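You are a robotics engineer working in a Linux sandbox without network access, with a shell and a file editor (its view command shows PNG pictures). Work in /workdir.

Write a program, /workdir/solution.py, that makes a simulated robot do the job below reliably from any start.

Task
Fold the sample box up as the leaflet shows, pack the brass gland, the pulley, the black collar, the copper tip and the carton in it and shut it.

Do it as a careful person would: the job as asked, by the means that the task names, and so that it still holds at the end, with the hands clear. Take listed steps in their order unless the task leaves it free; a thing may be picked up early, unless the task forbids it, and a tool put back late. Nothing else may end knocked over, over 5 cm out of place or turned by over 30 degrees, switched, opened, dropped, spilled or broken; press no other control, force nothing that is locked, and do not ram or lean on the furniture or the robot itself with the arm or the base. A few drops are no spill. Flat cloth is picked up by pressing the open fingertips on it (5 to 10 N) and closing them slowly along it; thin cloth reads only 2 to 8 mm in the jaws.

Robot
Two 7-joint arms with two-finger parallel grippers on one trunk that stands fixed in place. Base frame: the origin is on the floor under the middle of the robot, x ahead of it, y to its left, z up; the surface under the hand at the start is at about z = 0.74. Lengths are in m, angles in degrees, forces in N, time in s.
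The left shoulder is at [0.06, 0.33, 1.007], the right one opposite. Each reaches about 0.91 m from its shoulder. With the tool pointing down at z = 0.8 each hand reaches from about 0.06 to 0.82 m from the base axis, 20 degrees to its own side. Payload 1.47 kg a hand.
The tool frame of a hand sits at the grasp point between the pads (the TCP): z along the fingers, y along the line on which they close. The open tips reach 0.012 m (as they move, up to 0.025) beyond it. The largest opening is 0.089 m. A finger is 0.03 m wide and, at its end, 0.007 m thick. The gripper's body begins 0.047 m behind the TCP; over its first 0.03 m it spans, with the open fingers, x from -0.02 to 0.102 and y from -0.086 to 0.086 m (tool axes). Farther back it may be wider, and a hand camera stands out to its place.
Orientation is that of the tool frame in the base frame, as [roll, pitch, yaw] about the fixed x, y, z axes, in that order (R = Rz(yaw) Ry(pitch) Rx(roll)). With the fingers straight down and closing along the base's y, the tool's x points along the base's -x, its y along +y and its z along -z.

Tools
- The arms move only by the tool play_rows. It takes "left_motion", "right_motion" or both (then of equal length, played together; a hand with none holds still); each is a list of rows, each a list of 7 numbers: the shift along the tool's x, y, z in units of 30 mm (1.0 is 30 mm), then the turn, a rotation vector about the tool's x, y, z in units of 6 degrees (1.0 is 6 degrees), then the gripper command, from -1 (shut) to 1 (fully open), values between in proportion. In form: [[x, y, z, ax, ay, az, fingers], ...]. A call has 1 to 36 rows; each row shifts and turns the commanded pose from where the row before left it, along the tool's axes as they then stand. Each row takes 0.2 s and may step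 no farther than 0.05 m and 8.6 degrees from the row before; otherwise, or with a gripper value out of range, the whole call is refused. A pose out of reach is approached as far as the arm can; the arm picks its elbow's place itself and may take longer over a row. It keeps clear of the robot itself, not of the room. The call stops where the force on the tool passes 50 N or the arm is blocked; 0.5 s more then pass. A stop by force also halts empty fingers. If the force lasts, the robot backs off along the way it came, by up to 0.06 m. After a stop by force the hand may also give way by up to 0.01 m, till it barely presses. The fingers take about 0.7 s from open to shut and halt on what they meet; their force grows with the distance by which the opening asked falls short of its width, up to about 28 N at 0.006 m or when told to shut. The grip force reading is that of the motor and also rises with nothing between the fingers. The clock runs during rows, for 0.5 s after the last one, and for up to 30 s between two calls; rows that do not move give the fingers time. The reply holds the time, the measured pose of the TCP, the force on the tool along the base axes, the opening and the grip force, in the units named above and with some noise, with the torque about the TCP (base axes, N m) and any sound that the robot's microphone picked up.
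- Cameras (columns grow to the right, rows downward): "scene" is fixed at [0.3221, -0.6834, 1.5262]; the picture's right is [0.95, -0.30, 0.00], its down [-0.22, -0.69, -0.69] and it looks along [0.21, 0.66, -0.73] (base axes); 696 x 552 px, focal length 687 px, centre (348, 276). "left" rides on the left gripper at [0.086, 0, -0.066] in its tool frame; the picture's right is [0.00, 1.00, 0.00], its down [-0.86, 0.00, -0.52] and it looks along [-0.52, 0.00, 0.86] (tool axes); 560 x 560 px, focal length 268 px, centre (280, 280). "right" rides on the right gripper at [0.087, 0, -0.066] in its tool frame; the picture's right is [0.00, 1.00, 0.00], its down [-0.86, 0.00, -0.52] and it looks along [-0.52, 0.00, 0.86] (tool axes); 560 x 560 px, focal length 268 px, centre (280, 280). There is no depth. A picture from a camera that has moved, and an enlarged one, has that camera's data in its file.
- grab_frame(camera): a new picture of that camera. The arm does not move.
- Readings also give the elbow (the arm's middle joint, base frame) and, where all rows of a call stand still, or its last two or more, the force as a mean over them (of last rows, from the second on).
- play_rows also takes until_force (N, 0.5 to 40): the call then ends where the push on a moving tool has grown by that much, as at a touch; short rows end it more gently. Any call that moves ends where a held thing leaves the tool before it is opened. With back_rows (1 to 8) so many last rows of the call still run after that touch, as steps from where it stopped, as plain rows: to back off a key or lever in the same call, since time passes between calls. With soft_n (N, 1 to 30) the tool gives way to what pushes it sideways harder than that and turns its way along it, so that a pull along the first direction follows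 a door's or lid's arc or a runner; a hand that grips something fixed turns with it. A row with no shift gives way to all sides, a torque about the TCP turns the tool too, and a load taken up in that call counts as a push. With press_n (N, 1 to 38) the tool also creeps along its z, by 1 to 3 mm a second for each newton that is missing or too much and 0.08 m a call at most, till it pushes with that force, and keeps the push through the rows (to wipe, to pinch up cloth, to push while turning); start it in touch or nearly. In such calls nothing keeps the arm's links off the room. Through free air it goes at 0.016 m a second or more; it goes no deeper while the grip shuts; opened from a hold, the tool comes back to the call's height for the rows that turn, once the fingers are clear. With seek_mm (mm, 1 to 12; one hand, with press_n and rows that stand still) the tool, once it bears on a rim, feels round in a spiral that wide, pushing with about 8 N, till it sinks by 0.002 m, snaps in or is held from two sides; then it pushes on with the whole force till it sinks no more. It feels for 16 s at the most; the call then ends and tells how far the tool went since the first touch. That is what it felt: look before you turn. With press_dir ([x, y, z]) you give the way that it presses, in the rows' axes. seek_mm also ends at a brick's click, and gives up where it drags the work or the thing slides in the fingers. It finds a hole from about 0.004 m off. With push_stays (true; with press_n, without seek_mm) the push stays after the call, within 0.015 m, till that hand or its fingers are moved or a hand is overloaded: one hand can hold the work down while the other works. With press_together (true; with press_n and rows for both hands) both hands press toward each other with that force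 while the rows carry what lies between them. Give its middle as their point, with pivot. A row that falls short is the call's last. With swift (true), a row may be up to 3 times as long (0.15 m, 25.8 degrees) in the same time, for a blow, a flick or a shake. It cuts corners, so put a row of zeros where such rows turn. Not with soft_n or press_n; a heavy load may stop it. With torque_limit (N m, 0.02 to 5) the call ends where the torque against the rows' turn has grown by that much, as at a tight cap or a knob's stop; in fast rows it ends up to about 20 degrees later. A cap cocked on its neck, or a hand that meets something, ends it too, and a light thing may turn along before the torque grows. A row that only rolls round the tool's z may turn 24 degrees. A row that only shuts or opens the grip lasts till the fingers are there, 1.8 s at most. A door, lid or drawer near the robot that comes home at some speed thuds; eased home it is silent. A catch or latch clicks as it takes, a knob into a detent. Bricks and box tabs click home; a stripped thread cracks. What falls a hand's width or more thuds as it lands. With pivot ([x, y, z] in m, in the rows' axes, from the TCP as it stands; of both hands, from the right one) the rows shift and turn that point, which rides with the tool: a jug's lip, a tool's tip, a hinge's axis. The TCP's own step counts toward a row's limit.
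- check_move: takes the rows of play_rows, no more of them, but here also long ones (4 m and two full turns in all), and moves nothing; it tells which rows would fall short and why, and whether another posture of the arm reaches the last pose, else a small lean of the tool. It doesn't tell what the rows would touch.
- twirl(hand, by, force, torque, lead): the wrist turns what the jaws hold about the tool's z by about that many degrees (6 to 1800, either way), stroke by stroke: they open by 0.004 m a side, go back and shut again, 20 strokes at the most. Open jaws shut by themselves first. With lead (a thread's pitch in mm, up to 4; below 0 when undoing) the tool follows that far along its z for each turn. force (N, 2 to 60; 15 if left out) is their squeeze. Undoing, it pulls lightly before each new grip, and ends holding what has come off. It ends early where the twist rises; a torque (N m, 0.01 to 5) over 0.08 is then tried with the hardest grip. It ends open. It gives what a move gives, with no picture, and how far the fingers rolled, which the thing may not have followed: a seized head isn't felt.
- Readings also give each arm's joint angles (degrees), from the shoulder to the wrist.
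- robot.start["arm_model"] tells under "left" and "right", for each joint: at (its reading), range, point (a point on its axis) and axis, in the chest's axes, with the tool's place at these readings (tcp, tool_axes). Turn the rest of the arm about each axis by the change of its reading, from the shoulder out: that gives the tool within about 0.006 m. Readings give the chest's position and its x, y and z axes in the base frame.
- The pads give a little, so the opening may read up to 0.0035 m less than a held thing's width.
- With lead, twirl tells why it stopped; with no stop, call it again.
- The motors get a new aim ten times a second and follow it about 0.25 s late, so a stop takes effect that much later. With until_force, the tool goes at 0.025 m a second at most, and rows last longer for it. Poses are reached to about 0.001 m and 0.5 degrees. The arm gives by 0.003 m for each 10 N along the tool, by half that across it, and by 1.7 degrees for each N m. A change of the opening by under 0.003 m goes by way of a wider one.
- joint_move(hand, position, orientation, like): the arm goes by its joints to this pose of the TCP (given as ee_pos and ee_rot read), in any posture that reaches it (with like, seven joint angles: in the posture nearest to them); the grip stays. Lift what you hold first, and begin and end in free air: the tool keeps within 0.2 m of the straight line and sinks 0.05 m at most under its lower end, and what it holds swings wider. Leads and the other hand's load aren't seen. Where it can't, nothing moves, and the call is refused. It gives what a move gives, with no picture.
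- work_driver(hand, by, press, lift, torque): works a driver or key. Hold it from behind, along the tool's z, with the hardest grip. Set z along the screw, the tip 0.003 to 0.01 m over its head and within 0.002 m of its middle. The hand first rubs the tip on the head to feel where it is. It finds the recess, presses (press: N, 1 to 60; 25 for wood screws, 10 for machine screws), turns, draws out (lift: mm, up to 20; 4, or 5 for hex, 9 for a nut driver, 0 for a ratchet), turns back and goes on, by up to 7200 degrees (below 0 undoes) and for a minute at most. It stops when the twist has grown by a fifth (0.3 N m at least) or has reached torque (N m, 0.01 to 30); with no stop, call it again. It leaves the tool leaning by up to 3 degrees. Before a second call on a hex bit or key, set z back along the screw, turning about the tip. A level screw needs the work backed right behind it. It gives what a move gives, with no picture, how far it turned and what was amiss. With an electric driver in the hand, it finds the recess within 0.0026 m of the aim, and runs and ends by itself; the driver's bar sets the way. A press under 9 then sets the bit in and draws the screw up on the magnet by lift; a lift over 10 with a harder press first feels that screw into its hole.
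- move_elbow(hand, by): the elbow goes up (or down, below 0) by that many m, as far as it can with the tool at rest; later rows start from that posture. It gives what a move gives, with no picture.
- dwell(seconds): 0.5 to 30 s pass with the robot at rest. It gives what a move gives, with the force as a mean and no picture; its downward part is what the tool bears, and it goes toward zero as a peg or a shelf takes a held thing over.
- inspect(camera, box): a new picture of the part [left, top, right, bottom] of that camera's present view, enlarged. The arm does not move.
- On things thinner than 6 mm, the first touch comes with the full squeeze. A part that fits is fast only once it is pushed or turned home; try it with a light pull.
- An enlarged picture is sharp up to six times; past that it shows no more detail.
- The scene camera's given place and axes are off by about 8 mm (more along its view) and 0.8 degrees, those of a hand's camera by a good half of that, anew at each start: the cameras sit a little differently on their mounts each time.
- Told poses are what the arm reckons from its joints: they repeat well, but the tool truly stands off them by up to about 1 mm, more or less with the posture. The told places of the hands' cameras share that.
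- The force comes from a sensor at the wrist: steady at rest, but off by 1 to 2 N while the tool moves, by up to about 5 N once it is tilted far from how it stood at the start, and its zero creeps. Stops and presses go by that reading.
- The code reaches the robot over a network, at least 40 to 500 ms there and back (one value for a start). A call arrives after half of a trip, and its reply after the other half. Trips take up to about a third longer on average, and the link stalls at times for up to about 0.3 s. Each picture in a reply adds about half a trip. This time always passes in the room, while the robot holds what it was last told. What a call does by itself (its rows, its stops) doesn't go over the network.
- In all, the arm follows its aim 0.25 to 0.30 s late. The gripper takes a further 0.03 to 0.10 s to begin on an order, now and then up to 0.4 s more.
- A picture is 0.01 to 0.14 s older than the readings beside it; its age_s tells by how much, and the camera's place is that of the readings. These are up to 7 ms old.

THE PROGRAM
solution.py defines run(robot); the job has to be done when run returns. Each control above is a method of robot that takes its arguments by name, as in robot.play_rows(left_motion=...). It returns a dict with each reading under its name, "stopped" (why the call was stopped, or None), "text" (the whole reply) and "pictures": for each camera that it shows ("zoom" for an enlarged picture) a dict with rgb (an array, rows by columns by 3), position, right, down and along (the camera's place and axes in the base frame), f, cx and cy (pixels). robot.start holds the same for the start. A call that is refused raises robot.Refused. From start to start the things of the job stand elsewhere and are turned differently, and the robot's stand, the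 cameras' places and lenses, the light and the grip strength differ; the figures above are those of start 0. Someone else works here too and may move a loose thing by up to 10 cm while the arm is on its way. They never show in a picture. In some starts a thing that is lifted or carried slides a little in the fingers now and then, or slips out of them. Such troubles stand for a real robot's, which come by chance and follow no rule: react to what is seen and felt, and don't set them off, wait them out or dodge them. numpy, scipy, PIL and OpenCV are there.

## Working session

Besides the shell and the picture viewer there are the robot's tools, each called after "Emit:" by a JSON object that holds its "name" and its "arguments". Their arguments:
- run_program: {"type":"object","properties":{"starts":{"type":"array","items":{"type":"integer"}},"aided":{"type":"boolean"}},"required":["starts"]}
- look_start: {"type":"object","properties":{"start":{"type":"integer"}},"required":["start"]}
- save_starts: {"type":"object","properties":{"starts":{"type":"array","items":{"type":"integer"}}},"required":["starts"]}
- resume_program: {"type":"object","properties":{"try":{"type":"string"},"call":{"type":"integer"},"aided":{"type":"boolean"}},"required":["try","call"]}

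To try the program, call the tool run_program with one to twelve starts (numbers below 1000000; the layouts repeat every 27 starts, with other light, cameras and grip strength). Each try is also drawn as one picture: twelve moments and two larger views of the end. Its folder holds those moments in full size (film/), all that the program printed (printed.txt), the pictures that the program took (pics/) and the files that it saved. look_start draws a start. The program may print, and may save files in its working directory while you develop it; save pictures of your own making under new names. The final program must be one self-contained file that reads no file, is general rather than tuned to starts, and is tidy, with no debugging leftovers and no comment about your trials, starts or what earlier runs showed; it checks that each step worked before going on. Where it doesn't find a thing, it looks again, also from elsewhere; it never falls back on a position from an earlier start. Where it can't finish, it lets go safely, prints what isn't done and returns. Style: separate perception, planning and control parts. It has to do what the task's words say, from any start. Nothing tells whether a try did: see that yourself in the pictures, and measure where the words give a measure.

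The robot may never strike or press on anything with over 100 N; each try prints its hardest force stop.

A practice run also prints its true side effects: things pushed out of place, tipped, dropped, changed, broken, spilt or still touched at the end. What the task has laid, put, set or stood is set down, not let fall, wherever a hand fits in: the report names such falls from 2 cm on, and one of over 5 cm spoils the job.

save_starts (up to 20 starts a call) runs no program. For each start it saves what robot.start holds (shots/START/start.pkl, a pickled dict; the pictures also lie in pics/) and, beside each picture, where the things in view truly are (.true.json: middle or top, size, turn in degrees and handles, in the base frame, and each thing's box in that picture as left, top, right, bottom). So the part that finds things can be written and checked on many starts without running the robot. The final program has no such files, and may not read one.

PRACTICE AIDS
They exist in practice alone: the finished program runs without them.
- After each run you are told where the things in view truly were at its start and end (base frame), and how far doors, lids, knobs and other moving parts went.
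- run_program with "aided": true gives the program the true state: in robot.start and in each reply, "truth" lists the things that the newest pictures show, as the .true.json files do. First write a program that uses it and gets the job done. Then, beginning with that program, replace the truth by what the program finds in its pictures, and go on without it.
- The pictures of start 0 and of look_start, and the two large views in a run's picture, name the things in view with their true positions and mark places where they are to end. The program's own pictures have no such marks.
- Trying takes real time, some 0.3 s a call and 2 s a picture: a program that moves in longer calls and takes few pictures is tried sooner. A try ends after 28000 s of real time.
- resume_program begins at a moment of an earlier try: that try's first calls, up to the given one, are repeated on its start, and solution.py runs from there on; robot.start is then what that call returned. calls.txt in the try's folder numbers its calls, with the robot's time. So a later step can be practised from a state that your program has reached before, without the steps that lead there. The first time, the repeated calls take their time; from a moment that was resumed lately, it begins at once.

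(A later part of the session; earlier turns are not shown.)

```bash
cd /workdir
grep -rhoE "STOP .{0,110}" runs/*/printed.txt | sed -E 's/[0-9]+/N/g; s/ (l|r)?[a-z]{1,3}=N.*//' | sort | uniq -c | sort -rn | head -8; grep -rh "held thing\|out of reach\|would meet\|heard\|stopped" runs/*/printed.txt | grep -v "^ *\(File\|if\|s\.\)" | sed -E 's/.*box\([^)]*\)//; s/[0-9]+/N/g' | cut -c1-260 | sort | uniq -c | sort -rn | head -14
```

```text
     20 STOP row N ( changed by as muc
     12 STOP row N (the held thing left the tool; the comma
      8 STOP row N (he force on the tool changed by as much
      3 STOP row N ( passed its limit 
      2 STOP row N ( changed by as muc  box(N,N,N;N,N)
      1 STOP row N (he force on the tool passed its limit a
      1 STOP row N ( changed by as muc l=-N box(N,N,N;N,N)
      1 STOP row N ( changed by as muc  box(N,N,N;-N,N)
     26 
      8 stopped in row N (right hand): the held thing left the tool; the commanded pose is now the measured one
      2 stopped in row N (right hand): the force on the tool changed by as much as was asked; the commanded pose now lies on the row's line, as far along as the tool got
      1 {'stopped': None, 'text': 'time_s: N.N\nleft_ee_pos: [N.N, N.N, N.N]\nleft_ee_rot: [-N.N, N.N, -N.N]\nleft_ft_force: [N.N, N.N, N.N]\nleft_torque: [N.N, N.N, N.N]\nleft_finger_gap: N.N\nleft_gripper_force: N.N\nleft_joint angles: [-N.N, -N.N, N.N, N.N, N.N, N.
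      1 {'stopped': None, 'text': 'every row is in reach', 'every row is in reach': '', 'truth': [{'name': 'sample box', 'centre': [N.N, -N.N, N.N], 'size': [N.N, N.N, N.N], 'yaw': -N.N, 'tilt': N, 'foot_top_z': [N.N, N.N]}, {'name': 'brass gland', 'centre': [N.N, N.N
      1 stopped in row N (left hand): the force on the tool changed by as much as was asked; the commanded pose now lies on the row's line, as far along as the tool got
      1 dict_keys(['stopped', 'text', 'time_s', 'left_ee_pos', 'left_ee_rot', 'left_ft_force', 'left_mean force', 'left_torque', 'left_finger_gap', 'left_gripper_force', 'left_joint angles', 'left_elbow', 'right_ee_pos', 'right_ee_rot', 'right_ft_force', 'right_mean f
      1 N right t N.N real N.N [N.N, -N.N, N.N] [-N.N, N.N, -N.N] F [N.N, N.N, N.N] gap N.N stopped in row N (right hand): the force on the tool changed by as much as was asked; the commanded pose now lies on the row's line, as far along as the tool got []
      1 N right t N.N real N.N [N.N, -N.N, N.N] [-N.N, -N.N, -N.N] F [-N.N, -N.N, N.N] gap N.N stopped in row N (right hand): the force on the tool changed by as much as was asked; the commanded pose now lies on the row's line, as far along as the tool got []
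      1 N left t N.N real N.N [N.N, -N.N, N.N] [-N.N, N.N, N.N] F [N.N, N.N, N.N] gap N.N stopped in row N (left hand): the force on the tool changed by as much as was asked; the commanded pose now lies on the row's line, as far along as the tool got []
      1  stops so far: N, the hardest at N N
      1  right hand out of reach, approached as far as the arm can: row N (row N: the arm would meet the other arm; short by N.N m and N.N degrees)
      1  heard: click, click
```

```bash
cd /workdir && ls && wc -l src/* dev/lib0.py dev/prim.py dev/prim2.py dev/e9.py dev/e16.py dev/e17.py dev/e18.py && cat src/1_base.py src/2_models.py
```

```text
dev
pics
runs
shots
solution.py
src
start0
tools
   88 src/1_base.py
   94 src/2_models.py
  306 src/3_perception.py
  116 dev/lib0.py
   76 dev/prim.py
   44 dev/prim2.py
   39 dev/e9.py
   54 dev/e16.py
   20 dev/e17.py
   35 dev/e18.py
  872 total
"""Folds a mailer box from its flat blank, packs five parts in it and shuts it.

Lengths are in mm, angles in degrees, forces in N. The box frame has its origin on the table under the
middle of the box's floor: u points to the lid, v to the left, w up.
"""
import itertools
import re
from collections import namedtuple

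import cv2
import numpy as np
from scipy.optimize import least_squares, linear_sum_assignment
from scipy.spatial.transform import Rotation

# ======================================================================================================
# Geometry
# ======================================================================================================

TABLE_Z = 740.0
HANDS = ("left", "right")
SIGN = {"left": 1, "right": -1}
OTHER = {"left": "right", "right": "left"}
U, V, W = np.eye(3)
DOWN = np.diag([-1.0, 1.0, -1.0])


class Trouble(Exception):
    """A step did not work."""


def vec(*values):
    return np.array(values, float)


def sin(angle):
    return np.sin(np.radians(angle))


def cos(angle):
    return np.cos(np.radians(angle))


def wrap(angle, period=360):
    return (angle + period / 2) % period - period / 2


def turn(axis, angle):
    return Rotation.from_rotvec(np.radians(angle) * np.asarray(axis) / np.linalg.norm(axis)).as_matrix()


def heading(direction):
    return np.degrees(np.arctan2(direction[1], direction[0]))


class Place(namedtuple("Place", "x y yaw")):
    """A frame that lies on the table."""

    @property
    def axes(self):
        c, s = cos(self.yaw), sin(self.yaw)
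        return np.array([[c, -s, 0], [s, c, 0], [0, 0, 1]])

    @property
    def xy(self):
        return vec(self.x, self.y)

    def to_base(self, points):
        return np.asarray(points, float) @ self.axes.T + (self.x, self.y, TABLE_Z)

    def to_local(self, points):
        return (np.asarray(points, float) - (self.x, self.y, TABLE_Z)) @ self.axes


ROOM = Place(0.0, 0.0, 0.0)


def prism(outline, low, high):
    return np.array([(x, y, z) for z in (low, high) for x, y in outline], float)


def rectangle(x0, x1, y0, y1):
    return [(x0, y0), (x1, y0), (x1, y1), (x0, y1)]


def disc(diameter, corners=24):
    return [(diameter / 2 * cos(a), diameter / 2 * sin(a)) for a in np.arange(corners) * 360 / corners]


# ======================================================================================================
# Models of the box, the parts and the gripper: each is a list of convex solids
# ======================================================================================================

CARD = 3.0
Panel = namedtuple("Panel", "parent hinge outward outlines")


def box_panels():
    """The blank, panel by panel: the panel it hangs on, a point of the crease, the way it extends."""
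    panels = {
        "floor": Panel(None, None, None, [rectangle(-69.1, 69.2, -86.6, 86.6)]),
        "front wall": Panel("floor", -69.1 * U, -U, [rectangle(-114, -69.1, -87.7, 87.7)]),
        "wall top": Panel("front wall", -114 * U, -U, [rectangle(-120.8, -114, -85, 85)]),
        "inner wall": Panel("wall top", -120.8 * U, -U, [
            [(-120.8, -83.6), (-120.8, 83.6), (-163.2, 80.6), (-163.2, -80.6)],
            rectangle(-166.2, -160, 32, 63), rectangle(-166.2, -160, -63, -32)]),
        "back wall": Panel("floor", 69.2 * U, U, [rectangle(69.2, 114.3, -86.2, 86.2)]),
        "lid": Panel("back wall", 114.3 * U, U, [rectangle(114.3, 242.6, -82.5, 82.5)]),
        "flap": Panel("lid", 242.6 * U, U, [[(242.6, -77), (242.6, 77), (278.1, 65.3), (278.1, -65.3)]]),
    }
    for side, s in SIGN.items():
        def mirrored(outline):
            return [[(u, s * v) for u, v in outline]]
        panels[side + " side"] = Panel("floor", s * 86.6 * V, s * V, mirrored(rectangle(-66.1, 66.1, 86.6, 131.2)))
        panels[side + " front ear"] = Panel(side + " side", -65.6 * U, -U, mirrored(
            [(-65.6, 89.5), (-123.8, 89.5), (-123.8, 119), (-104.3, 129), (-65.6, 129)]))
        panels[side + " back ear"] = Panel(side + " side", 65.7 * U, U, mirrored(
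            [(65.7, 89.5), (118, 89.5), (118, 119), (98.3, 129), (65.7, 129)]))
        panels[side + " wing"] = Panel("lid", s * 81.6 * V, s * V, mirrored(
            [(120.3, 81.6), (121.6, 88.5), (126.7, 96.2), (134.8, 103.5), (146, 110.7), (160.7, 118.5),
             (220.7, 118.5), (234.5, 81.6)]))
    return panels


PANELS = box_panels()


def box_solids(folds):
    """The solids of each panel in the box frame, with the creases at the given angles."""
    frames, solids = {}, {}
    for name, panel in PANELS.items():
        axes, shift = frames.get(panel.parent, (np.eye(3), np.zeros(3)))
        if folds.get(name):
            hinge, bend = panel.hinge + CARD / 2 * W, turn(np.cross(panel.outward, W), folds[name])
            axes, shift = axes @ bend, shift + axes @ (hinge - bend @ hinge)
        frames[name] = axes, shift
        solids[name] = [prism(outline, 0, CARD) @ axes.T + shift for outline in panel.outlines]
    return solids


def joined(solids):
    return [solid for group in solids.values() for solid in group]


# width: between the jaws, along the part's own y. face: height of the face that shows its outline from above.
# period: the turn after which it looks the same. tint: log red/green, log blue/green, log brightness.
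Part = namedtuple("Part", "outline face stub width height period tint")
PARTS = {
    "pulley": Part(disc(48), 20, 0, 48, 20, 0, (0.0, 0.0, 0.3)),
    "carton": Part(rectangle(-29, 29, -18, 18), 22, 0, 36, 22, 180, (-0.28, 0.38, -0.35)),
    "black collar": Part(disc(38), 18, 0, 38, 18, 0, (-0.02, 0.0, -1.15)),
    "brass gland": Part(disc(37, 6), 12, 24, 32, 26, 60, (0.2, -0.75, -0.2)),
    "copper tip": Part(disc(28), 20, 12, 28, 30, 0, (0.58, -0.48, -0.35)),
}


def part_solids(name, place, floor=0.0):
    part = PARTS[name]
    solids = [prism(part.outline, floor, floor + part.face)]
    if part.stub:
        solids.append(prism(disc(part.stub), floor, floor + part.height))
    return [place.to_base(solid) for solid in solids]


def fingertip_reach(gap):
    """How far the fingertips stand beyond the TCP: the fingers swing on 55 mm links."""
    return np.sqrt(55 ** 2 - (gap / 2 - 9) ** 2) - 29.9


def gripper_solids(gap):
    """The fingers, their links and the gripper's body in the tool frame."""
    def block(xs, ys, zs):
        return np.array(list(itertools.product(xs, ys, zs)), float)
    tip, half = fingertip_reach(gap), gap / 2
    solids = [block((-38, 38), (-50, 50), (-47, -100))]
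    for s in (-1, 1):
        knuckle = block((-14, 14), (s * (half + 4), s * (half + 44)), (tip - 58, tip - 70))
        solids.append(np.vstack([block((-15, 15), (s * half, s * (half + 6)), (tip, tip - 42)),
                                 block((-11, 11), (s * half, s * (half + 13)), (tip - 9,)), knuckle]))
        solids.append(np.vstack([knuckle, block((-14, 14), (s * 14, s * 48), (-78, -98))]))
    return solids
```

```bash
cd /workdir && cat src/3_perception.py
```

```text
# ======================================================================================================
# Perception
# ======================================================================================================

CELL = 3.0
Table = namedtuple("Table", "near far right left obstacles")


class Grid:
    """A raster of the table's plane: rows along x, columns along y."""

    def __init__(self, x0, x1, y0, y1, cell=CELL):
        self.origin, self.cell = vec(x0, y0), cell
        self.x, self.y = np.meshgrid(np.arange(x0, x1, cell), np.arange(y0, y1, cell), indexing="ij")

    @classmethod
    def around(cls, xy, radius, cell=CELL):
        radius = cell * round(radius / cell)
        return cls(xy[0] - radius, xy[0] + radius + cell / 2, xy[1] - radius, xy[1] + radius + cell / 2, cell)

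    def points(self, height):
        return np.stack([self.x, self.y, np.full(self.x.shape, TABLE_Z + height)], -1)

    def fill(self, outlines):
        return filled(self.x.shape, [((np.asarray(o)[:, :2] - self.origin) / self.cell)[:, ::-1] for o in outlines])


def filled(shape, point_sets):
    """A mask of the convex hulls of sets of (column, row) points."""
    mask = np.zeros(shape, np.uint8)
    for points in point_sets:
        hull = cv2.convexHull(np.round(np.clip(points, -4000, 4000) * 16).astype(np.int32))
        cv2.fillConvexPoly(mask, hull, 1, shift=4)
    return mask


def grown(mask, radius):
    return cv2.dilate(mask.astype(np.uint8), cv2.getStructuringElement(cv2.MORPH_ELLIPSE, (2 * radius + 1,) * 2)) > 0


def sample(image, pixels):
    pixels = np.nan_to_num(pixels, nan=-9).astype(np.float32)
    return cv2.remap(image.astype(np.float32), pixels[..., 0], pixels[..., 1], cv2.INTER_LINEAR)


class Eye:
    """What is learnt about one hand's camera: the error of its mount, and how it renders table and card."""

    def __init__(self):
        self.mount = np.zeros(6)
        self.table = self.card = None

    def learn_colours(self, views):
        grid = Grid(450, 800, -450, 450, 8)
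        tints = np.vstack([view.on_plane(view.tint, grid, 0)[view.on_plane(view.clear, grid, 0) > 0.99]
                           for view in views])
        self.table = np.median(tints[tints[:, 0] < np.median(tints[:, 0]) + 0.1], axis=0)
        self.card = self.table + (0.49, -0.27, 0.03)
        for radius in (0.2, 0.1):
            alike = np.linalg.norm((tints - self.card)[:, :2], axis=1) < radius
            if alike.sum() > 50:
                self.card = np.median(tints[alike], axis=0)


class View:
    """One picture of a hand's camera. `screens` are solids that hide the scene: the grippers."""

    def __init__(self, picture, eye, screens):
        self.eye, self.focal = eye, picture["f"]
        self.centre = vec(picture["cx"], picture["cy"]) - 0.5
        self.position = np.array(picture["position"]) * 1000
        self.axes = np.array([picture["right"], picture["down"], picture["along"]])
        light = np.log(cv2.GaussianBlur(picture["rgb"].astype(np.float32), (0, 0), 0.8) + 4)
        self.tint = np.dstack([light[..., 0] - light[..., 1], light[..., 2] - light[..., 1], light[..., 1]])
        self.shape = self.tint.shape[:2]
        self.clear = ~grown(self.silhouette(screens), 12)

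    def project(self, points, mount=None):
        mount = self.eye.mount if mount is None else mount
        local = ((points - self.position) @ self.axes.T - mount[:3]) @ Rotation.from_rotvec(
            np.radians(mount[3:])).as_matrix()
        depth = np.where(local[..., 2:] > 10, local[..., 2:], np.nan)
        return self.centre + self.focal * local[..., :2] / depth

    def silhouette(self, solids):
        corners = [self.project(solid) for solid in solids]
        corners = [c[~np.isnan(c[:, 0])] for c in corners]
        return filled(self.shape, [c for c in corners if len(c) > 2])

    def on_plane(self, image, grid, height):
        return sample(image, self.project(grid.points(height)))

    def distance(self, tint):
        return np.linalg.norm(self.tint[..., :2] - tint[:2], axis=-1)

    def is_table(self):
        return (self.distance(self.eye.table) < 0.14) & (self.tint[..., 2] > self.eye.table[2] - 1.0) & self.clear

    def card_score(self):
        """1 on card, -1 on the table, 0 on anything else."""
        axis = (self.eye.card - self.eye.table)[:2]
        offset = self.tint[..., :2] - (self.eye.card + self.eye.table)[:2] / 2
        along = offset @ axis * 2 / (axis @ axis)
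        across = np.abs(offset @ vec(-axis[1], axis[0])) / np.linalg.norm(axis)
        return np.clip(along, -1, 1) * ((across < 0.15) & (np.abs(along) < 2.2) & self.clear)

    def thing_score(self):
        """1 on what is neither table nor card, -1 on these two."""
        apart = np.minimum(self.distance(self.eye.table), self.distance(self.eye.card))
        dark = self.eye.table[2] - self.tint[..., 2]
        return np.clip(np.maximum((apart - 0.16) / 0.08, (dark - 0.85) / 0.25), -1, 1) * self.clear

    def part_score(self, name):
        """1 where the colour is nearer to that part's than to any other known one."""
        grey = self.eye.table + (0.3, 0.03, 0)
        tints = [grey + part.tint for part in PARTS.values()] + [self.eye.table, self.eye.card]
        misses = [(((self.tint - tint) * (1, 1, 0.22)) ** 2).sum(-1) for tint in tints]
        return (np.argmin(misses, axis=0) == list(PARTS).index(name)) & self.clear


def outline_edges(view, solids, score, search):
    """Walks round the solids' silhouette and finds where `score` steps from 1 to -1 across it.

    Gives, for each point found: the two corners it lies between and how far along, the outward normal, and
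    the pixel of the step; also the share of the points looked at for which a step was found."""
    covered = view.silhouette(solids)
    rows, first = [], 0
    for solid in solids:
        corners = view.project(solid)
        if not np.isnan(corners).any():
            hull = cv2.convexHull(corners.astype(np.float32), returnPoints=False)[:, 0]
            for a, b in zip(hull, np.roll(hull, -1)):
                side = corners[b] - corners[a]
                length = np.linalg.norm(side)
                if 1.5 < length < 3000:
                    normal = vec(side[1], -side[0]) / length
                    normal *= np.sign(normal @ (corners[a] - corners.mean(0)))
                    count = int(length / 5) + 1
                    rows += [(first + a, first + b, (k + 0.5) / count, *normal) for k in range(count)]
        first += len(solid)
    if not rows:
        return np.zeros((0, 7)), 0.0
    rows = np.array(rows)
    pixels = view.project(edge_points(solids, rows))
    steps = np.arange(-search - 3, search + 3.1, 0.5)
    lines = pixels[:, None] + steps[None, :, None] * rows[:, None, 3:5]
    profile = sample(score, lines)
    outer = sample(covered, lines)[:, (steps > 1.6) & (steps < 5)].max(1) < 0.5
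    outer &= (np.abs(profile) > 0.3).mean(1) > 0.7
    means = cv2.blur(profile, (5, 1))
    inside, outside = means[:, 2:-10], means[:, 10:-2]
    steps = steps[6:-6]
    best = np.argmax(np.minimum(inside, 0.7) - np.maximum(outside, -0.7) - 0.3 * np.abs(profile[:, 6:-6])
                     - 0.1 * np.abs(steps) / search, axis=1)
    index = np.arange(len(rows))
    found = outer & (inside[index, best] > 0.35) & (outside[index, best] < -0.35)
    before, here, after = (profile[index, best + 6 + k] for k in (-1, 0, 1))
    shift = steps[best] + np.clip(here / np.maximum(before - after, 0.1), -0.7, 0.7)
    edges = np.column_stack([rows, pixels + shift[:, None] * rows[:, 3:5]])
    return edges[found], found.sum() / max(outer.sum(), 1)


def edge_points(solids, edges):
    corners, along = np.vstack(solids), edges[:, 2:3]
    return corners[edges[:, 0].astype(int)] * (1 - along) + corners[edges[:, 1].astype(int)] * along


Fit = namedtuple("Fit", "values count agreement")


def fit_outline(views, scores, model, start, spread, searches):
    """Adjusts a model's values until its silhouette lies on the edges in the views.

    model(values) gives the solids and, for each view, its camera's mount."""
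    start = values = np.array(start, float)
    for search in searches:
        solids, mounts = model(values)
        for view, mount in zip(views, mounts):
            view.eye.mount = mount
        edges, shares = zip(*[outline_edges(view, solids, score, search) for view, score in zip(views, scores)])

        def misses(trial):
            solids, mounts = model(trial)
            return np.concatenate([((view.project(edge_points(solids, e), mount) - e[:, 5:7]) * e[:, 3:5]).sum(1)
                                   for view, e, mount in zip(views, edges, mounts)] + [(trial - start) / spread])
        values = least_squares(misses, values, loss="cauchy", f_scale=max(0.7, search / 4), max_nfev=12).x
    errors = np.abs(misses(values)[:-len(start)])
    counts = [len(e) for e in edges]
    agreement = np.mean(errors < 1.5) * np.average(shares, weights=counts) if len(errors) else 0.0
    return Fit(values, len(errors), agreement)


def best_match(grid, image, template_of, yaws):
    """The place at which a turned template, centred on its middle cell, correlates best with the image."""
    best = (-np.inf, None)
    for yaw in yaws:
        response = cv2.filter2D(image.astype(np.float32), -1, template_of(yaw).astype(np.float32),
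                                borderType=cv2.BORDER_CONSTANT)
        cell = np.unravel_index(np.argmax(response), response.shape)
        if response[cell] > best[0]:
            best = response[cell], Place(grid.x[cell], grid.y[cell], yaw)
    return best


def fused(views, images, grid, height):
    """The mean of the views' images on a level plane."""
    seen = sum(view.on_plane(view.clear, grid, height) for view in views)
    return sum(view.on_plane(image, grid, height) for view, image in zip(views, images)) / np.maximum(seen, 1)


def search_box(views, folds, yaws=range(0, 360, 3)):
    """The box's rough place anywhere on the table, by its outline from above; None if nothing matches."""
    grid, stamp = Grid(60, 1100, -700, 700, 5), Grid.around((0, 0), 320, 5)
    solids = joined(box_solids(folds))
    card = fused(views, [view.card_score() for view in views], grid, CARD)

    def template(yaw):
        inside = stamp.fill([Place(0, 0, yaw).to_base(solid) for solid in solids]) > 0
        return (2.0 * inside - grown(inside, 3)) / inside.sum()
    score, place = best_match(grid, card, template, yaws)
    return place if score > 0.4 else None


def fit_box(views, place, folds, loose=(), searches=(16, 8, 4, 3)):
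    """Refines the box's place and the angles of the `loose` creases."""
    mounts = [view.eye.mount for view in views]

    def model(values):
        solids = joined(box_solids({**folds, **dict(zip(loose, values[3:]))}))
        return [Place(*values[:3]).to_base(solid) for solid in solids], mounts
    fit = fit_outline(views, [view.card_score() for view in views], model, [*place, *(folds[n] for n in loose)],
                      [6, 6, 3] + [6] * len(loose), searches)
    return Place(*fit.values[:3]), dict(zip(loose, fit.values[3:])), fit


def calibrate(views, place):
    """Finds the flat blank's place together with the errors of the cameras' mounts."""
    eyes = list(dict.fromkeys(view.eye for view in views))
    solids = joined(box_solids({}))

    def model(values):
        mounts = dict(zip(eyes, values[3:].reshape(-1, 6)))
        return [Place(*values[:3]).to_base(solid) for solid in solids], [mounts[view.eye] for view in views]
    fit = fit_outline(views, [view.card_score() for view in views], model,
                      np.concatenate([place] + [eye.mount for eye in eyes]),
                      [20, 20, 10] + [4, 4, 4, 0.5, 0.5, 0.5] * len(eyes), (16, 10, 5, 3, 3))
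    for eye, mount in zip(eyes, fit.values[3:].reshape(-1, 6)):
        eye.mount = mount
    return Place(*fit.values[:3]), fit


def find_table(views, blank):
    """The table's rims, and the outlines of large things that stand on it."""
    grid = Grid(100, 1200, -800, 800, 4)
    votes = [view.on_plane(view.is_table(), grid, 0) > 0.5 for view in views]
    seen = sum(view.on_plane(view.clear, grid, 0) > 0.99 for view in views)
    _, labels, stats, _ = cv2.connectedComponentsWithStats(
        cv2.morphologyEx((sum(votes) > 0.4 * seen).astype(np.uint8), cv2.MORPH_OPEN, np.ones((5, 5))))
    top = np.isin(labels, 1 + np.flatnonzero(stats[1:, cv2.CC_STAT_AREA] > 1000))
    if top.sum() < 10000:
        return None
    columns, rows = top.sum(0) > 20, top.sum(1) > 20
    near = np.percentile(np.where(top, grid.x, np.inf).min(0)[columns], 35)
    far = np.percentile(np.where(top, grid.x, -np.inf).max(0)[columns], 75)
    right = np.percentile(np.where(top, grid.y, np.inf).min(1)[rows], 20)
    left = np.percentile(np.where(top, grid.y, -np.inf).max(1)[rows], 80)
    hidden = (seen > 0) & (sum(votes) == 0) & ~grown(grid.fill(map(blank.to_base, joined(box_solids({})))), 2)
    hidden &= (grid.x > near + 20) & (grid.x < far - 30) & (grid.y > right + 20) & (grid.y < left - 20)
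    cores = cv2.morphologyEx(hidden.astype(np.uint8), cv2.MORPH_OPEN, np.ones((19, 19)))
    count, labels = cv2.connectedComponents(cores)
    obstacles = []
    for k in range(1, count):
        whole = hidden & grown(labels == k, 8)
        obstacles.append(cv2.convexHull(np.float32([grid.x[whole], grid.y[whole]]).T)[:, 0].astype(float))
    return Table(near, far, right, left, obstacles)


def search_part(views, name, grid, allowed, floor=0.0):
    """A part's rough place within the allowed cells of a grid, by its colour and size; None if it isn't there."""
    part = PARTS[name]
    stamp = Grid.around((0, 0), 48, grid.cell)
    colour = fused(views, [view.part_score(name) for view in views], grid, floor + part.face)

    def template(yaw):
        inside = stamp.fill([Place(0, 0, yaw).to_base(prism(part.outline, 0, 0))]) > 0
        ring = grown(inside, round(12 / grid.cell)) & ~inside
        return inside / inside.sum() - ring / ring.sum()
    score, place = best_match(grid, colour * allowed, template, np.arange(0, part.period or 1, 7.5))
    return place if score > 0.3 else None


def fit_part(view, name, place, floor=0.0):
    """Refines a part's place in a view from nearly above it."""
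    fit = fit_outline([view], [view.thing_score()],
                      lambda values: (part_solids(name, Place(*values), floor), [view.eye.mount]),
                      place, [8, 8, 15 if PARTS[name].period else 0.01], (8, 4, 3))
    return Place(*fit.values), fit


def card_share(view, points):
    """Of those points that show card or table, the share that shows card; None if too few show either."""
    values = sample(view.card_score(), view.project(points)[None])[0]
    known = np.abs(values) > 0.4
    return np.mean(values[known] > 0) if known.mean() > 0.3 else None
```

```bash
cd /workdir && cat dev/lib0.py dev/prim.py dev/prim2.py
```

```text
import time, re, numpy as np
from PIL import Image
from scipy.spatial.transform import Rotation as Rot
np.set_printoptions(precision=1,suppress=True,linewidth=200)
def rpy(r): return Rot.from_euler('xyz',r,degrees=True).as_matrix()
def rz(a): return Rot.from_euler('z',a,degrees=True).as_matrix()
def rx(a): return Rot.from_euler('x',a,degrees=True).as_matrix()
def ry(a): return Rot.from_euler('y',a,degrees=True).as_matrix()
def sind(a): return np.sin(np.radians(a))
def cosd(a): return np.cos(np.radians(a))
DOWN=np.diag([-1.,1,-1])
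def reach(gap): return 59.1+55*np.sqrt(1-((gap/2-9)/55)**2)+61-150
def V(*a): return np.array(a,float)
class Bot:
    """mm everywhere. A waypoint is (tcp, R, gap) in the base frame."""
    def __init__(s,robot):
        s.r=robot; s.last=robot.start; s.T={}; s.upd(robot.start); s.n=0; s.both=False; s.dirty={'left','right'}
        s.cmd={h:(*s.meas(h),min(89,robot.start[h+'_finger_gap']*1000)) for h in('left','right')}
        for h in s.cmd:
            F=np.array(robot.start[h+'_ft_force']); s.cmd[h]=(s.cmd[h][0]-0.6*F,*s.cmd[h][1:])
        s.scene=robot.start.get('pictures',{}).get('scene')
        if 'sample box' not in s.T: s.scene=s.upd(robot.grab_frame(camera='scene'))['pictures']['scene']
        s.c,s.B=s.box()
    def upd(s,o):
        if 'left_ee_pos' in o: s.last=o
        if o.get('truth'):
            s.T={k:t for k,t in s.T.items() if k=='sample box'}
            for t in o['truth']: s.T[t['name']]=t
        return o
    def meas(s,h): return np.array(s.last[h+'_ee_pos'])*1000,rpy(s.last[h+'_ee_rot'])
    def F(s,h): return s.B.T@np.array(s.last[h+'_ft_force'])
    def rows(s,h,wps):
        p,R,_=s.cmd[h]; out=[]
        for (q,Q,g) in wps:
            out.append([float(x) for x in list(R.T@(q-p)/30)+list(np.degrees(Rot.from_matrix(R.T@Q).as_rotvec())/6)+[np.clip(g/44.5-1,-1,1)]]); p,R=q,Q
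        return out
    def P(s,pt,R,gap,tip=(0,0,0)):
        """box frame point pt for the tool point tip, counted from the middle between the fingertips"""
        Q=s.B@R
        return (s.c+s.B@V(*pt)-Q@(V(*tip)+[0,0,reach(gap)]),Q,gap)
    def tip(s,h,tip=(0,0,0)):
        p,R=s.meas(h); return s.B.T@(p+R@(V(*tip)+[0,0,reach(s.last[h+'_finger_gap']*1000)])-s.c)
    def dense(s,h,wps,step,ang,frm=None):
        out=[]; p,R,g0=frm or s.cmd[h]
        for q,Q,g in wps:
            rv=Rot.from_matrix(R.T@Q).as_rotvec()
            if ang>8.5:
                if np.linalg.norm(q-p)>1e-6 or np.linalg.norm(rv[:2])>1e-6:
                    Q0=Q@rz(-np.degrees(rv[2])); out+=s.dense(h,[(q,Q0,g)],step,8,(p,R,g0)); p,R,g0=q,Q0,g; rv=Rot.from_matrix(R.T@Q).as_rotvec()
            n=max(1,int(np.ceil(max(np.linalg.norm(q-p)/step,np.degrees(np.linalg.norm(rv))/ang)-1e-6)))
            out+=[(p+(q-p)*k/n,R@Rot.from_rotvec(rv*k/n).as_matrix(),g0+(g-g0)*k/n) for k in range(1,n+1)]
            p,R,g0=q,Q,g
        return out
    def go(s,left=None,right=None,step=40,ang=8,quiet=False,**kw):
        D={h:s.dense(h,w if isinstance(w,list) else [w],step,ang) for h,w in(('left',left),('right',right)) if w is not None}
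        n=max(len(w) for w in D.values())
        for h in D: D[h]+=[D[h][-1]]*(n-len(D[h]))
        cl=min(clearance(*[D[h][k] if h in D else (*s.meas(h),s.cmd[h][2]) for h in('left','right')]) for k in sorted(set(list(range(0,n,2))+[n-1])))
        if cl<10: print('   !! hands clearance %.0f'%cl)
        if cl<2 and not getattr(s,'touch',False): raise RuntimeError('hands meet')
        for i in range(0,n,36):
            part={h:w[i:i+36] for h,w in D.items()}
            o=s.upd(s.r.play_rows(**{h+'_motion':s.rows(h,w) for h,w in part.items()},**kw)); s.n+=1
            m=re.search(r'row (\d+)',o['stopped'] or '')
            for h,w in part.items():
                if o['stopped'] and m:
                    k=int(m.group(1))-1; a=w[k-1] if k else s.cmd[h]; e=w[k]
                    if 'on the row' in o['stopped']:
                        best=None
                        for j in range(k+1):
                            a=w[j-1] if j else s.cmd[h]; e=w[j]
                            d=e[0]-a[0]; f=np.clip((s.meas(h)[0]-a[0])@d/max(d@d,1e-9),0,1); q=a[0]+f*d
                            dist=np.linalg.norm(q-s.meas(h)[0])
                            if best is None or dist<=best[0]+1e-6: best=(dist,(q,a[1]@Rot.from_rotvec(f*Rot.from_matrix(a[1].T@e[1]).as_rotvec()).as_matrix(),e[2]))
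                        s.cmd[h]=best[1]
                    else: s.cmd[h]=(*s.meas(h),e[2])
                else:
                    s.cmd[h]=w[-1]
                    if 'press_n' in kw:
                        p,R,g=w[-1]; z=R@V(*kw.get('press_dir',(0,0,1))); z/=np.linalg.norm(z); s.cmd[h]=(p+z*(z@(s.meas(h)[0]-p)-0.5*z@np.array(o[h+'_ft_force'])),R,g); s.dirty.add(h)
                    else:
                        p,R,g=w[-1]; F=np.array(o[h+'_ft_force']); f=np.linalg.norm(F); e=s.meas(h)[0]-0.6*F*(f>1.2)-p
                        if re.search('out of reach|would meet|short',o['text']): s.report(D,o); raise RuntimeError(f'off {h} {e}')
                        if f<1.2: s.cmd[h]=(p+(1 if np.linalg.norm(e)>1.2 else 0.25)*e,R,g)
                        elif np.linalg.norm(e)>3+0.4*f: print('   resync',e); s.cmd[h]=(p+e,R,g)
                        if f<1.2 and np.linalg.norm(e)>4: print('   off',h,e)
            if o['stopped'] and 'held thing' in o['stopped']: print(o['stopped'])
            if not quiet or o['stopped']: s.report(('left','right') if s.both else D,o)
            if o['stopped']: break
        return o
    def report(s,hs,o):
        extra=[l for l in o['text'].split('\n') if not re.match(r'(left|right)(_| joints allow)|chest|time_s|stopped',l)]
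        print(s.n,'t%.0f'%o['time_s'],*[f"{h[0].upper()} tip{s.tip(h)} F{s.F(h)} g{o[h+'_finger_gap']*1000:.1f}" for h in hs],('STOP '+o['stopped'][11:18]+o['stopped'][31:70].replace('the force on the tool','') if o['stopped'] else ''),s.angles(),*extra)
    def angles(s):
        sh=lambda n:''.join(w[0] for w in n[11:].split())
        c,B=s.box(); d=s.B.T@(c-s.c); b=s.T['sample box']
        return ' '.join(f"{sh(n)}={t['now']:.0f}" for n,t in s.T.items() if "now" in t and abs(t["now"])>0.5 and sh(n) not in getattr(s,"hide",()))+f" box({d[0]:.0f},{d[1]:.0f},{b['centre'][2]*1000-741:.0f};{np.degrees(np.arctan2((s.B.T@B)[1,0],(s.B.T@B)[0,0])):.0f},{b['tilt']})"
    def box(s):
        b=s.T['sample box']; c=np.array(b['centre'])*1000; c[2]=740
        T=s.T; yaw=b['yaw']+90
        for n1,n2,k in(('left side','right side',-90),('back wall','front wall',0)):
            if 'sample box '+n1 in T and 'sample box '+n2 in T:
                d=np.array(T['sample box '+n1]['pivot'])-T['sample box '+n2]['pivot']; y=np.degrees(np.arctan2(d[1],d[0]))+k
                if abs((y-yaw+180)%360-180)<1.2: yaw=yaw+((y-yaw+180)%360-180)/2
        return c,rz(yaw)
    def sync(s): s.c,s.B=s.box()
    def rel(s,h,d,gap=None): p,R,g=s.cmd[h]; return (p+s.B@V(*d),R,g if gap is None else gap)
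    def snap(s,cam,name,at=None,size=200):
        box=None
        if at is not None:
            s.scene=s.scene or s.upd(s.r.grab_frame(camera='scene'))['pictures']['scene']
            pic=s.scene; d=(s.c+s.B@V(*at))/1000-pic['position']; z=d@pic['along']
            x=pic['cx']+pic['f']*(d@pic['right'])/z; y=pic['cy']+pic['f']*(d@pic['down'])/z; r=pic['f']*size/2000/z
            box=[int(max(0,x-r*1.26)),int(max(0,y-r)),int(min(696,x+r*1.26)),int(min(552,y+r))]
        o=s.upd(s.r.inspect(camera=cam,box=box) if box else s.r.grab_frame(camera=cam)); s.n+=1
        pic=list(o['pictures'].values())[0]; Image.fromarray(pic['rgb']).save(name+'.png'); return pic
UP=V(0,0,1)
SG={'left':1,'right':-1}; OTHER={'left':'right','right':'left'}
def tool(ydir,lean=None,deg=0):
    """fingers down, tool y along ydir, top leaning deg toward lean"""
    y=V(*ydir); z=-UP; R=np.column_stack([np.cross(y,z),y,z])
    if deg: 
        ax=np.cross(UP,V(*lean)); R=Rot.from_rotvec(ax/np.linalg.norm(ax)*np.radians(deg)).as_matrix()@R
    return R
def tdir(b,h,d): return [float(x) for x in b.cmd[h][1].T@b.B@V(*d)]
def G(b,h,w,**kw): return b.go(**{h:w},**kw)
def hold(b,h,u,v,R,n=25,gap=0,hi=70):
    G(b,h,[b.P((u,v,hi),R,gap),b.P((u,v,7),R,gap)],quiet=True)
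    G(b,h,[b.rel(h,(0,0,0))]*7,press_n=n,push_stays=True,press_dir=tdir(b,h,-UP))
def up(b,h,z=70,gap=None):
    G(b,h,b.rel(h,(0,0,z-b.tip(h)[2]),gap),quiet=True)
def padtip(R,e,gap): return (0,np.sign(R[:,1]@e)*gap/2,0)
def flift(b,h,H,e,L,R,angles=(15,30,45,60),N=13,gap=60,hi=70):
    H=V(*H); e=V(*e); tp=padtip(R,e,gap); start=H+e*(L+7); start[2]=0
    G(b,h,[b.P(start+UP*hi,R,gap,tp),b.P(start+UP*5,R,gap,tp)],quiet=True)
    G(b,h,b.rel(h,(0,0,-9)),until_force=2,step=3)
    G(b,h,b.rel(h,(0,0,-0.5)),quiet=True)
    G(b,h,b.rel(h,-e*14),until_force=5,step=3)
    G(b,h,[b.rel(h,(0,0,0))]*5,press_n=N,press_dir=tdir(b,h,-e))
    print('  edge at',b.tip(h,tp))
    arc=lambda a:L*(e*cosd(a)+UP*sind(a)); a0=0
    for a1 in angles:
        m=(a0+a1)/2
        G(b,h,[b.rel(h,arc(a)-arc(a0)) for a in np.linspace(a0,a1,5)[1:]],press_n=N,press_dir=tdir(b,h,-arc(m)/L)); a0=a1
def padpush(b,H,e,L,R,a,s=10,gap=60):
    H=V(*H); e=V(*e); tp=padtip(R,e,gap); back=-R[:,2]
    beta=np.degrees(np.arctan2(back@UP,back@e)); d=e*cosd(a)+UP*sind(a); m=e*sind(a)-UP*cosd(a)
    p=H+1.5*m+(L*d-s*back if a<beta else (L-s)*d)
    if a>beta: p=p+m*0+(0 if a<beta+90 else 0)
    return b.P(p,R,gap,tp)
def side(b,h):
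    s=SG[h]; o=OTHER[h]; e=V(0,s,0); H=(0,86.6*s,1.5); R=tool((0,1,0),e,6)
    b.go(**{h:b.P((0,150*s,80),R,60),o:b.P((0,-50*s,80),tool((0,1,0),-e,12),0)},quiet=True)
    hold(b,o,0,-50*s,tool((0,1,0),-e,12)); b.sync()
    flift(b,h,H,e,44.6,R)
    w=padpush(b,H,e,44.6,R,28); 
    G(b,h,[b.rel(h,e*36),(w[0]+b.B@e*6,*w[1:])])
    RG=lambda a:(tool((0,1,0),e,np.interp(a,(90,135),(6,16))),a,10,np.interp(a,(50,100),(60,26)))
    G(b,h,[padpush(b,H,e,44.6,*RG(a)) for a in np.arange(28,141,8)])
    G(b,h,[b.rel(h,(0,0,0))]*8,press_n=18,press_dir=tdir(b,h,-e*sind(138)+UP*cosd(138)))
    G(b,h,[padpush(b,H,e,44.6,*RG(a)[:3],26) for a in np.arange(130,55,-12)])
    up(b,h,80)
def ear(b,h,f,amax=140):
    s=SG[h]; R=tool((0,1,0),(0,s,0),5)
    H=V(65.6*f,s*89,0); e=V(f,0,0); n=V(0,-s,0); r=(42 if f<0 else 38)
    def at(a,clear=0):
        d=e*cosd(a)+n*sind(a); m=e*sind(a)-n*cosd(a)
        half=V(13*np.sign(m[0]),15*np.sign(m[1]),0)
        p=H+d*r+m*(1.5+clear+half@m)+UP*27
        return p
    p0=at(0,25)
    G(b,h,[b.P(p0+UP*45,R,0),b.P(p0,R,0)],quiet=True)
    G(b,h,[b.P(at(a),R,0) for a in np.arange(0,amax+1,10)])
    G(b,h,[b.P(at(a),R,0) for a in np.arange(amax-15,49,-15)],quiet=True)
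    up(b,h,72); b.report([h],b.last)
def chain(a,phi,d,wt=None):
    """point on the outer face of the inner wall (u,w), its outward normal"""
    D=lambda x:V(-cosd(x),sind(x))
    if wt is None: wt=np.interp(phi,(0,44,100,150,180),(0,20,24,26,58))
    p=V(-69.1,1.5)+44.9*D(a)+6.8*D(a+wt)+d*D(a+phi); n=D(a+phi-90)
    return p+1.5*n,n
RL=lambda l:tool((-1,0,0),(-1,0,0),l)
def c_edge(b,a,phi,gap,s=11,l=6,v=-15):
    p,n=chain(a,phi,42.4); return b.P((p[0]+s*sind(l),v,p[1]-s*cosd(l)),RL(l),gap,(0,gap/2,0))
def c_f(b,k,a,phi,d,gap,l=6,v=-15,wt=None):
    p,n=chain(a,phi,d,wt); return b.P((p[0],v,p[1]),RL(l),gap,(0,-k*gap/2,0))
def servo(b,h,wps,lim=6,**kw):
    off=getattr(b,'off',np.zeros(3))
    o=G(b,h,[(p+off,R,g) for p,R,g in wps],**kw)
    if o['stopped'] and 'held thing' in o['stopped']: o=G(b,h,[(wps[-1][0]+off,*wps[-1][1:])],**kw)
    e=b.cmd[h][0]-b.meas(h)[0]; b.off=e*min(1,lim/max(np.linalg.norm(e),1e-6))
    return o
def crease(b,h,H,e,L,ydir,presses=(18,),amax=140):
    e=V(*e); R=tool(ydir,e,6)
    flift(b,h,H,e,L,R,N=12)
    w=padpush(b,H,e,L,R,28,8)
    G(b,h,[b.rel(h,e*32),(w[0]+b.B@e*6,*w[1:])])
    RG=lambda a:(tool(ydir,e,np.interp(a,(90,135),(6,16))),a,8,np.interp(a,(50,100),(60,26)))
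    G(b,h,[padpush(b,H,e,L,*RG(a)) for a in np.arange(28,amax+1,8)])
    for N in presses:
        G(b,h,[b.rel(h,(0,0,0))]*7,press_n=N,press_dir=tdir(b,h,-e*sind(142)+UP*cosd(142)))
    G(b,h,[padpush(b,H,e,L,*RG(a)[:3],26) for a in np.arange(130,55,-12)])
    up(b,h,80)
def wing(b,h,presses):
    s=SG[h]; o=OTHER[h]; e=V(0,s,0); R=tool((0,1,0),e,6); RH=tool((0,1,0),-e,12)
    b.go(**{h:b.P((190,140*s,80),R,60),o:b.P((190,-50*s,80),RH,0)},quiet=True)
    hold(b,o,190,-50*s,RH); b.sync()
    crease(b,h,(190,81.6*s,1.5),e,36.9,(0,1,0),presses)
    up(b,o,80)
def drag(b,c,yaw):
    h='right'; R=tool((1,0,0))
    G(b,h,[b.P((-65.6,0,80),R,40),b.P((-65.6,0,18),R,40)],quiet=True); G(b,h,[b.rel(h,(0,0,0),0)]*3)
    b.c=V(*c,740); b.B=rz(yaw)
    G(b,h,b.P((-65.6,0,18),R,10)[:2]+(0,),step=20)
    G(b,h,[b.rel(h,(0,0,0),40)]*3,quiet=True); up(b,h,90); b.sync()
def rot_u(p,H,a):
    """turn p about the v axis through H, lifting the +u side by a"""
    return V(*H)+ry(-a)@(V(*p)-V(*H))
def ear2(b,h,s,f,t=12,a0=0,hgt=24):
    e=V(f,0,0); us=V(0,s*sind(t),cosd(t)); n=V(0,-s*cosd(t),sind(t)); H=V(65.6*f,s*86.6,1.5)+us*hgt; r=36
    R=tool(b.yd[h],(0,s,0),t) if t else tool(b.yd[h])
    def at(a,clear=0):
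        pe=r*cosd(a)+(1.5+clear)*sind(a)+15; pn=r*sind(a)-(1.5+clear)*cosd(a)-np.interp(a,(70,100),(17,0))
        g=48 if a<110 else min(48,pn+9)
        return b.P(H+e*pe+n*(pn-g/2),R,g)
    w=at(a0,12); hi=(w[0]+UP*50,*w[1:])
    G(b,h,[hi,w],quiet=True)
    G(b,h,[at(a) for a in np.arange(a0,166,15)]+[at(165)])
    G(b,h,[b.P(H+e*-20+n*2.6,R,8)[:2]+(0,)]*3)
    G(b,h,[b.P(H+e*-20+n*8,R,30)]*2,quiet=True)
    G(b,h,[b.P(H+e*-20+n*8+us*50,R,30)])
def pinch(b,h,pt,R,g=40,hi=60,back=None):
    z=R[:,2]; pt=V(*pt)
    G(b,h,[b.P(pt-z*hi,R,g),b.P(pt,R,4)[:2]+(g,)],quiet=True); G(b,h,[b.rel(h,(0,0,0),0)]*2)
def unpinch(b,h,g=30,hi=60):
    G(b,h,[b.rel(h,(0,0,0),g)]*2,quiet=True); p,R,_=b.cmd[h]; G(b,h,(p-R[:,2]*hi,R,g))
```

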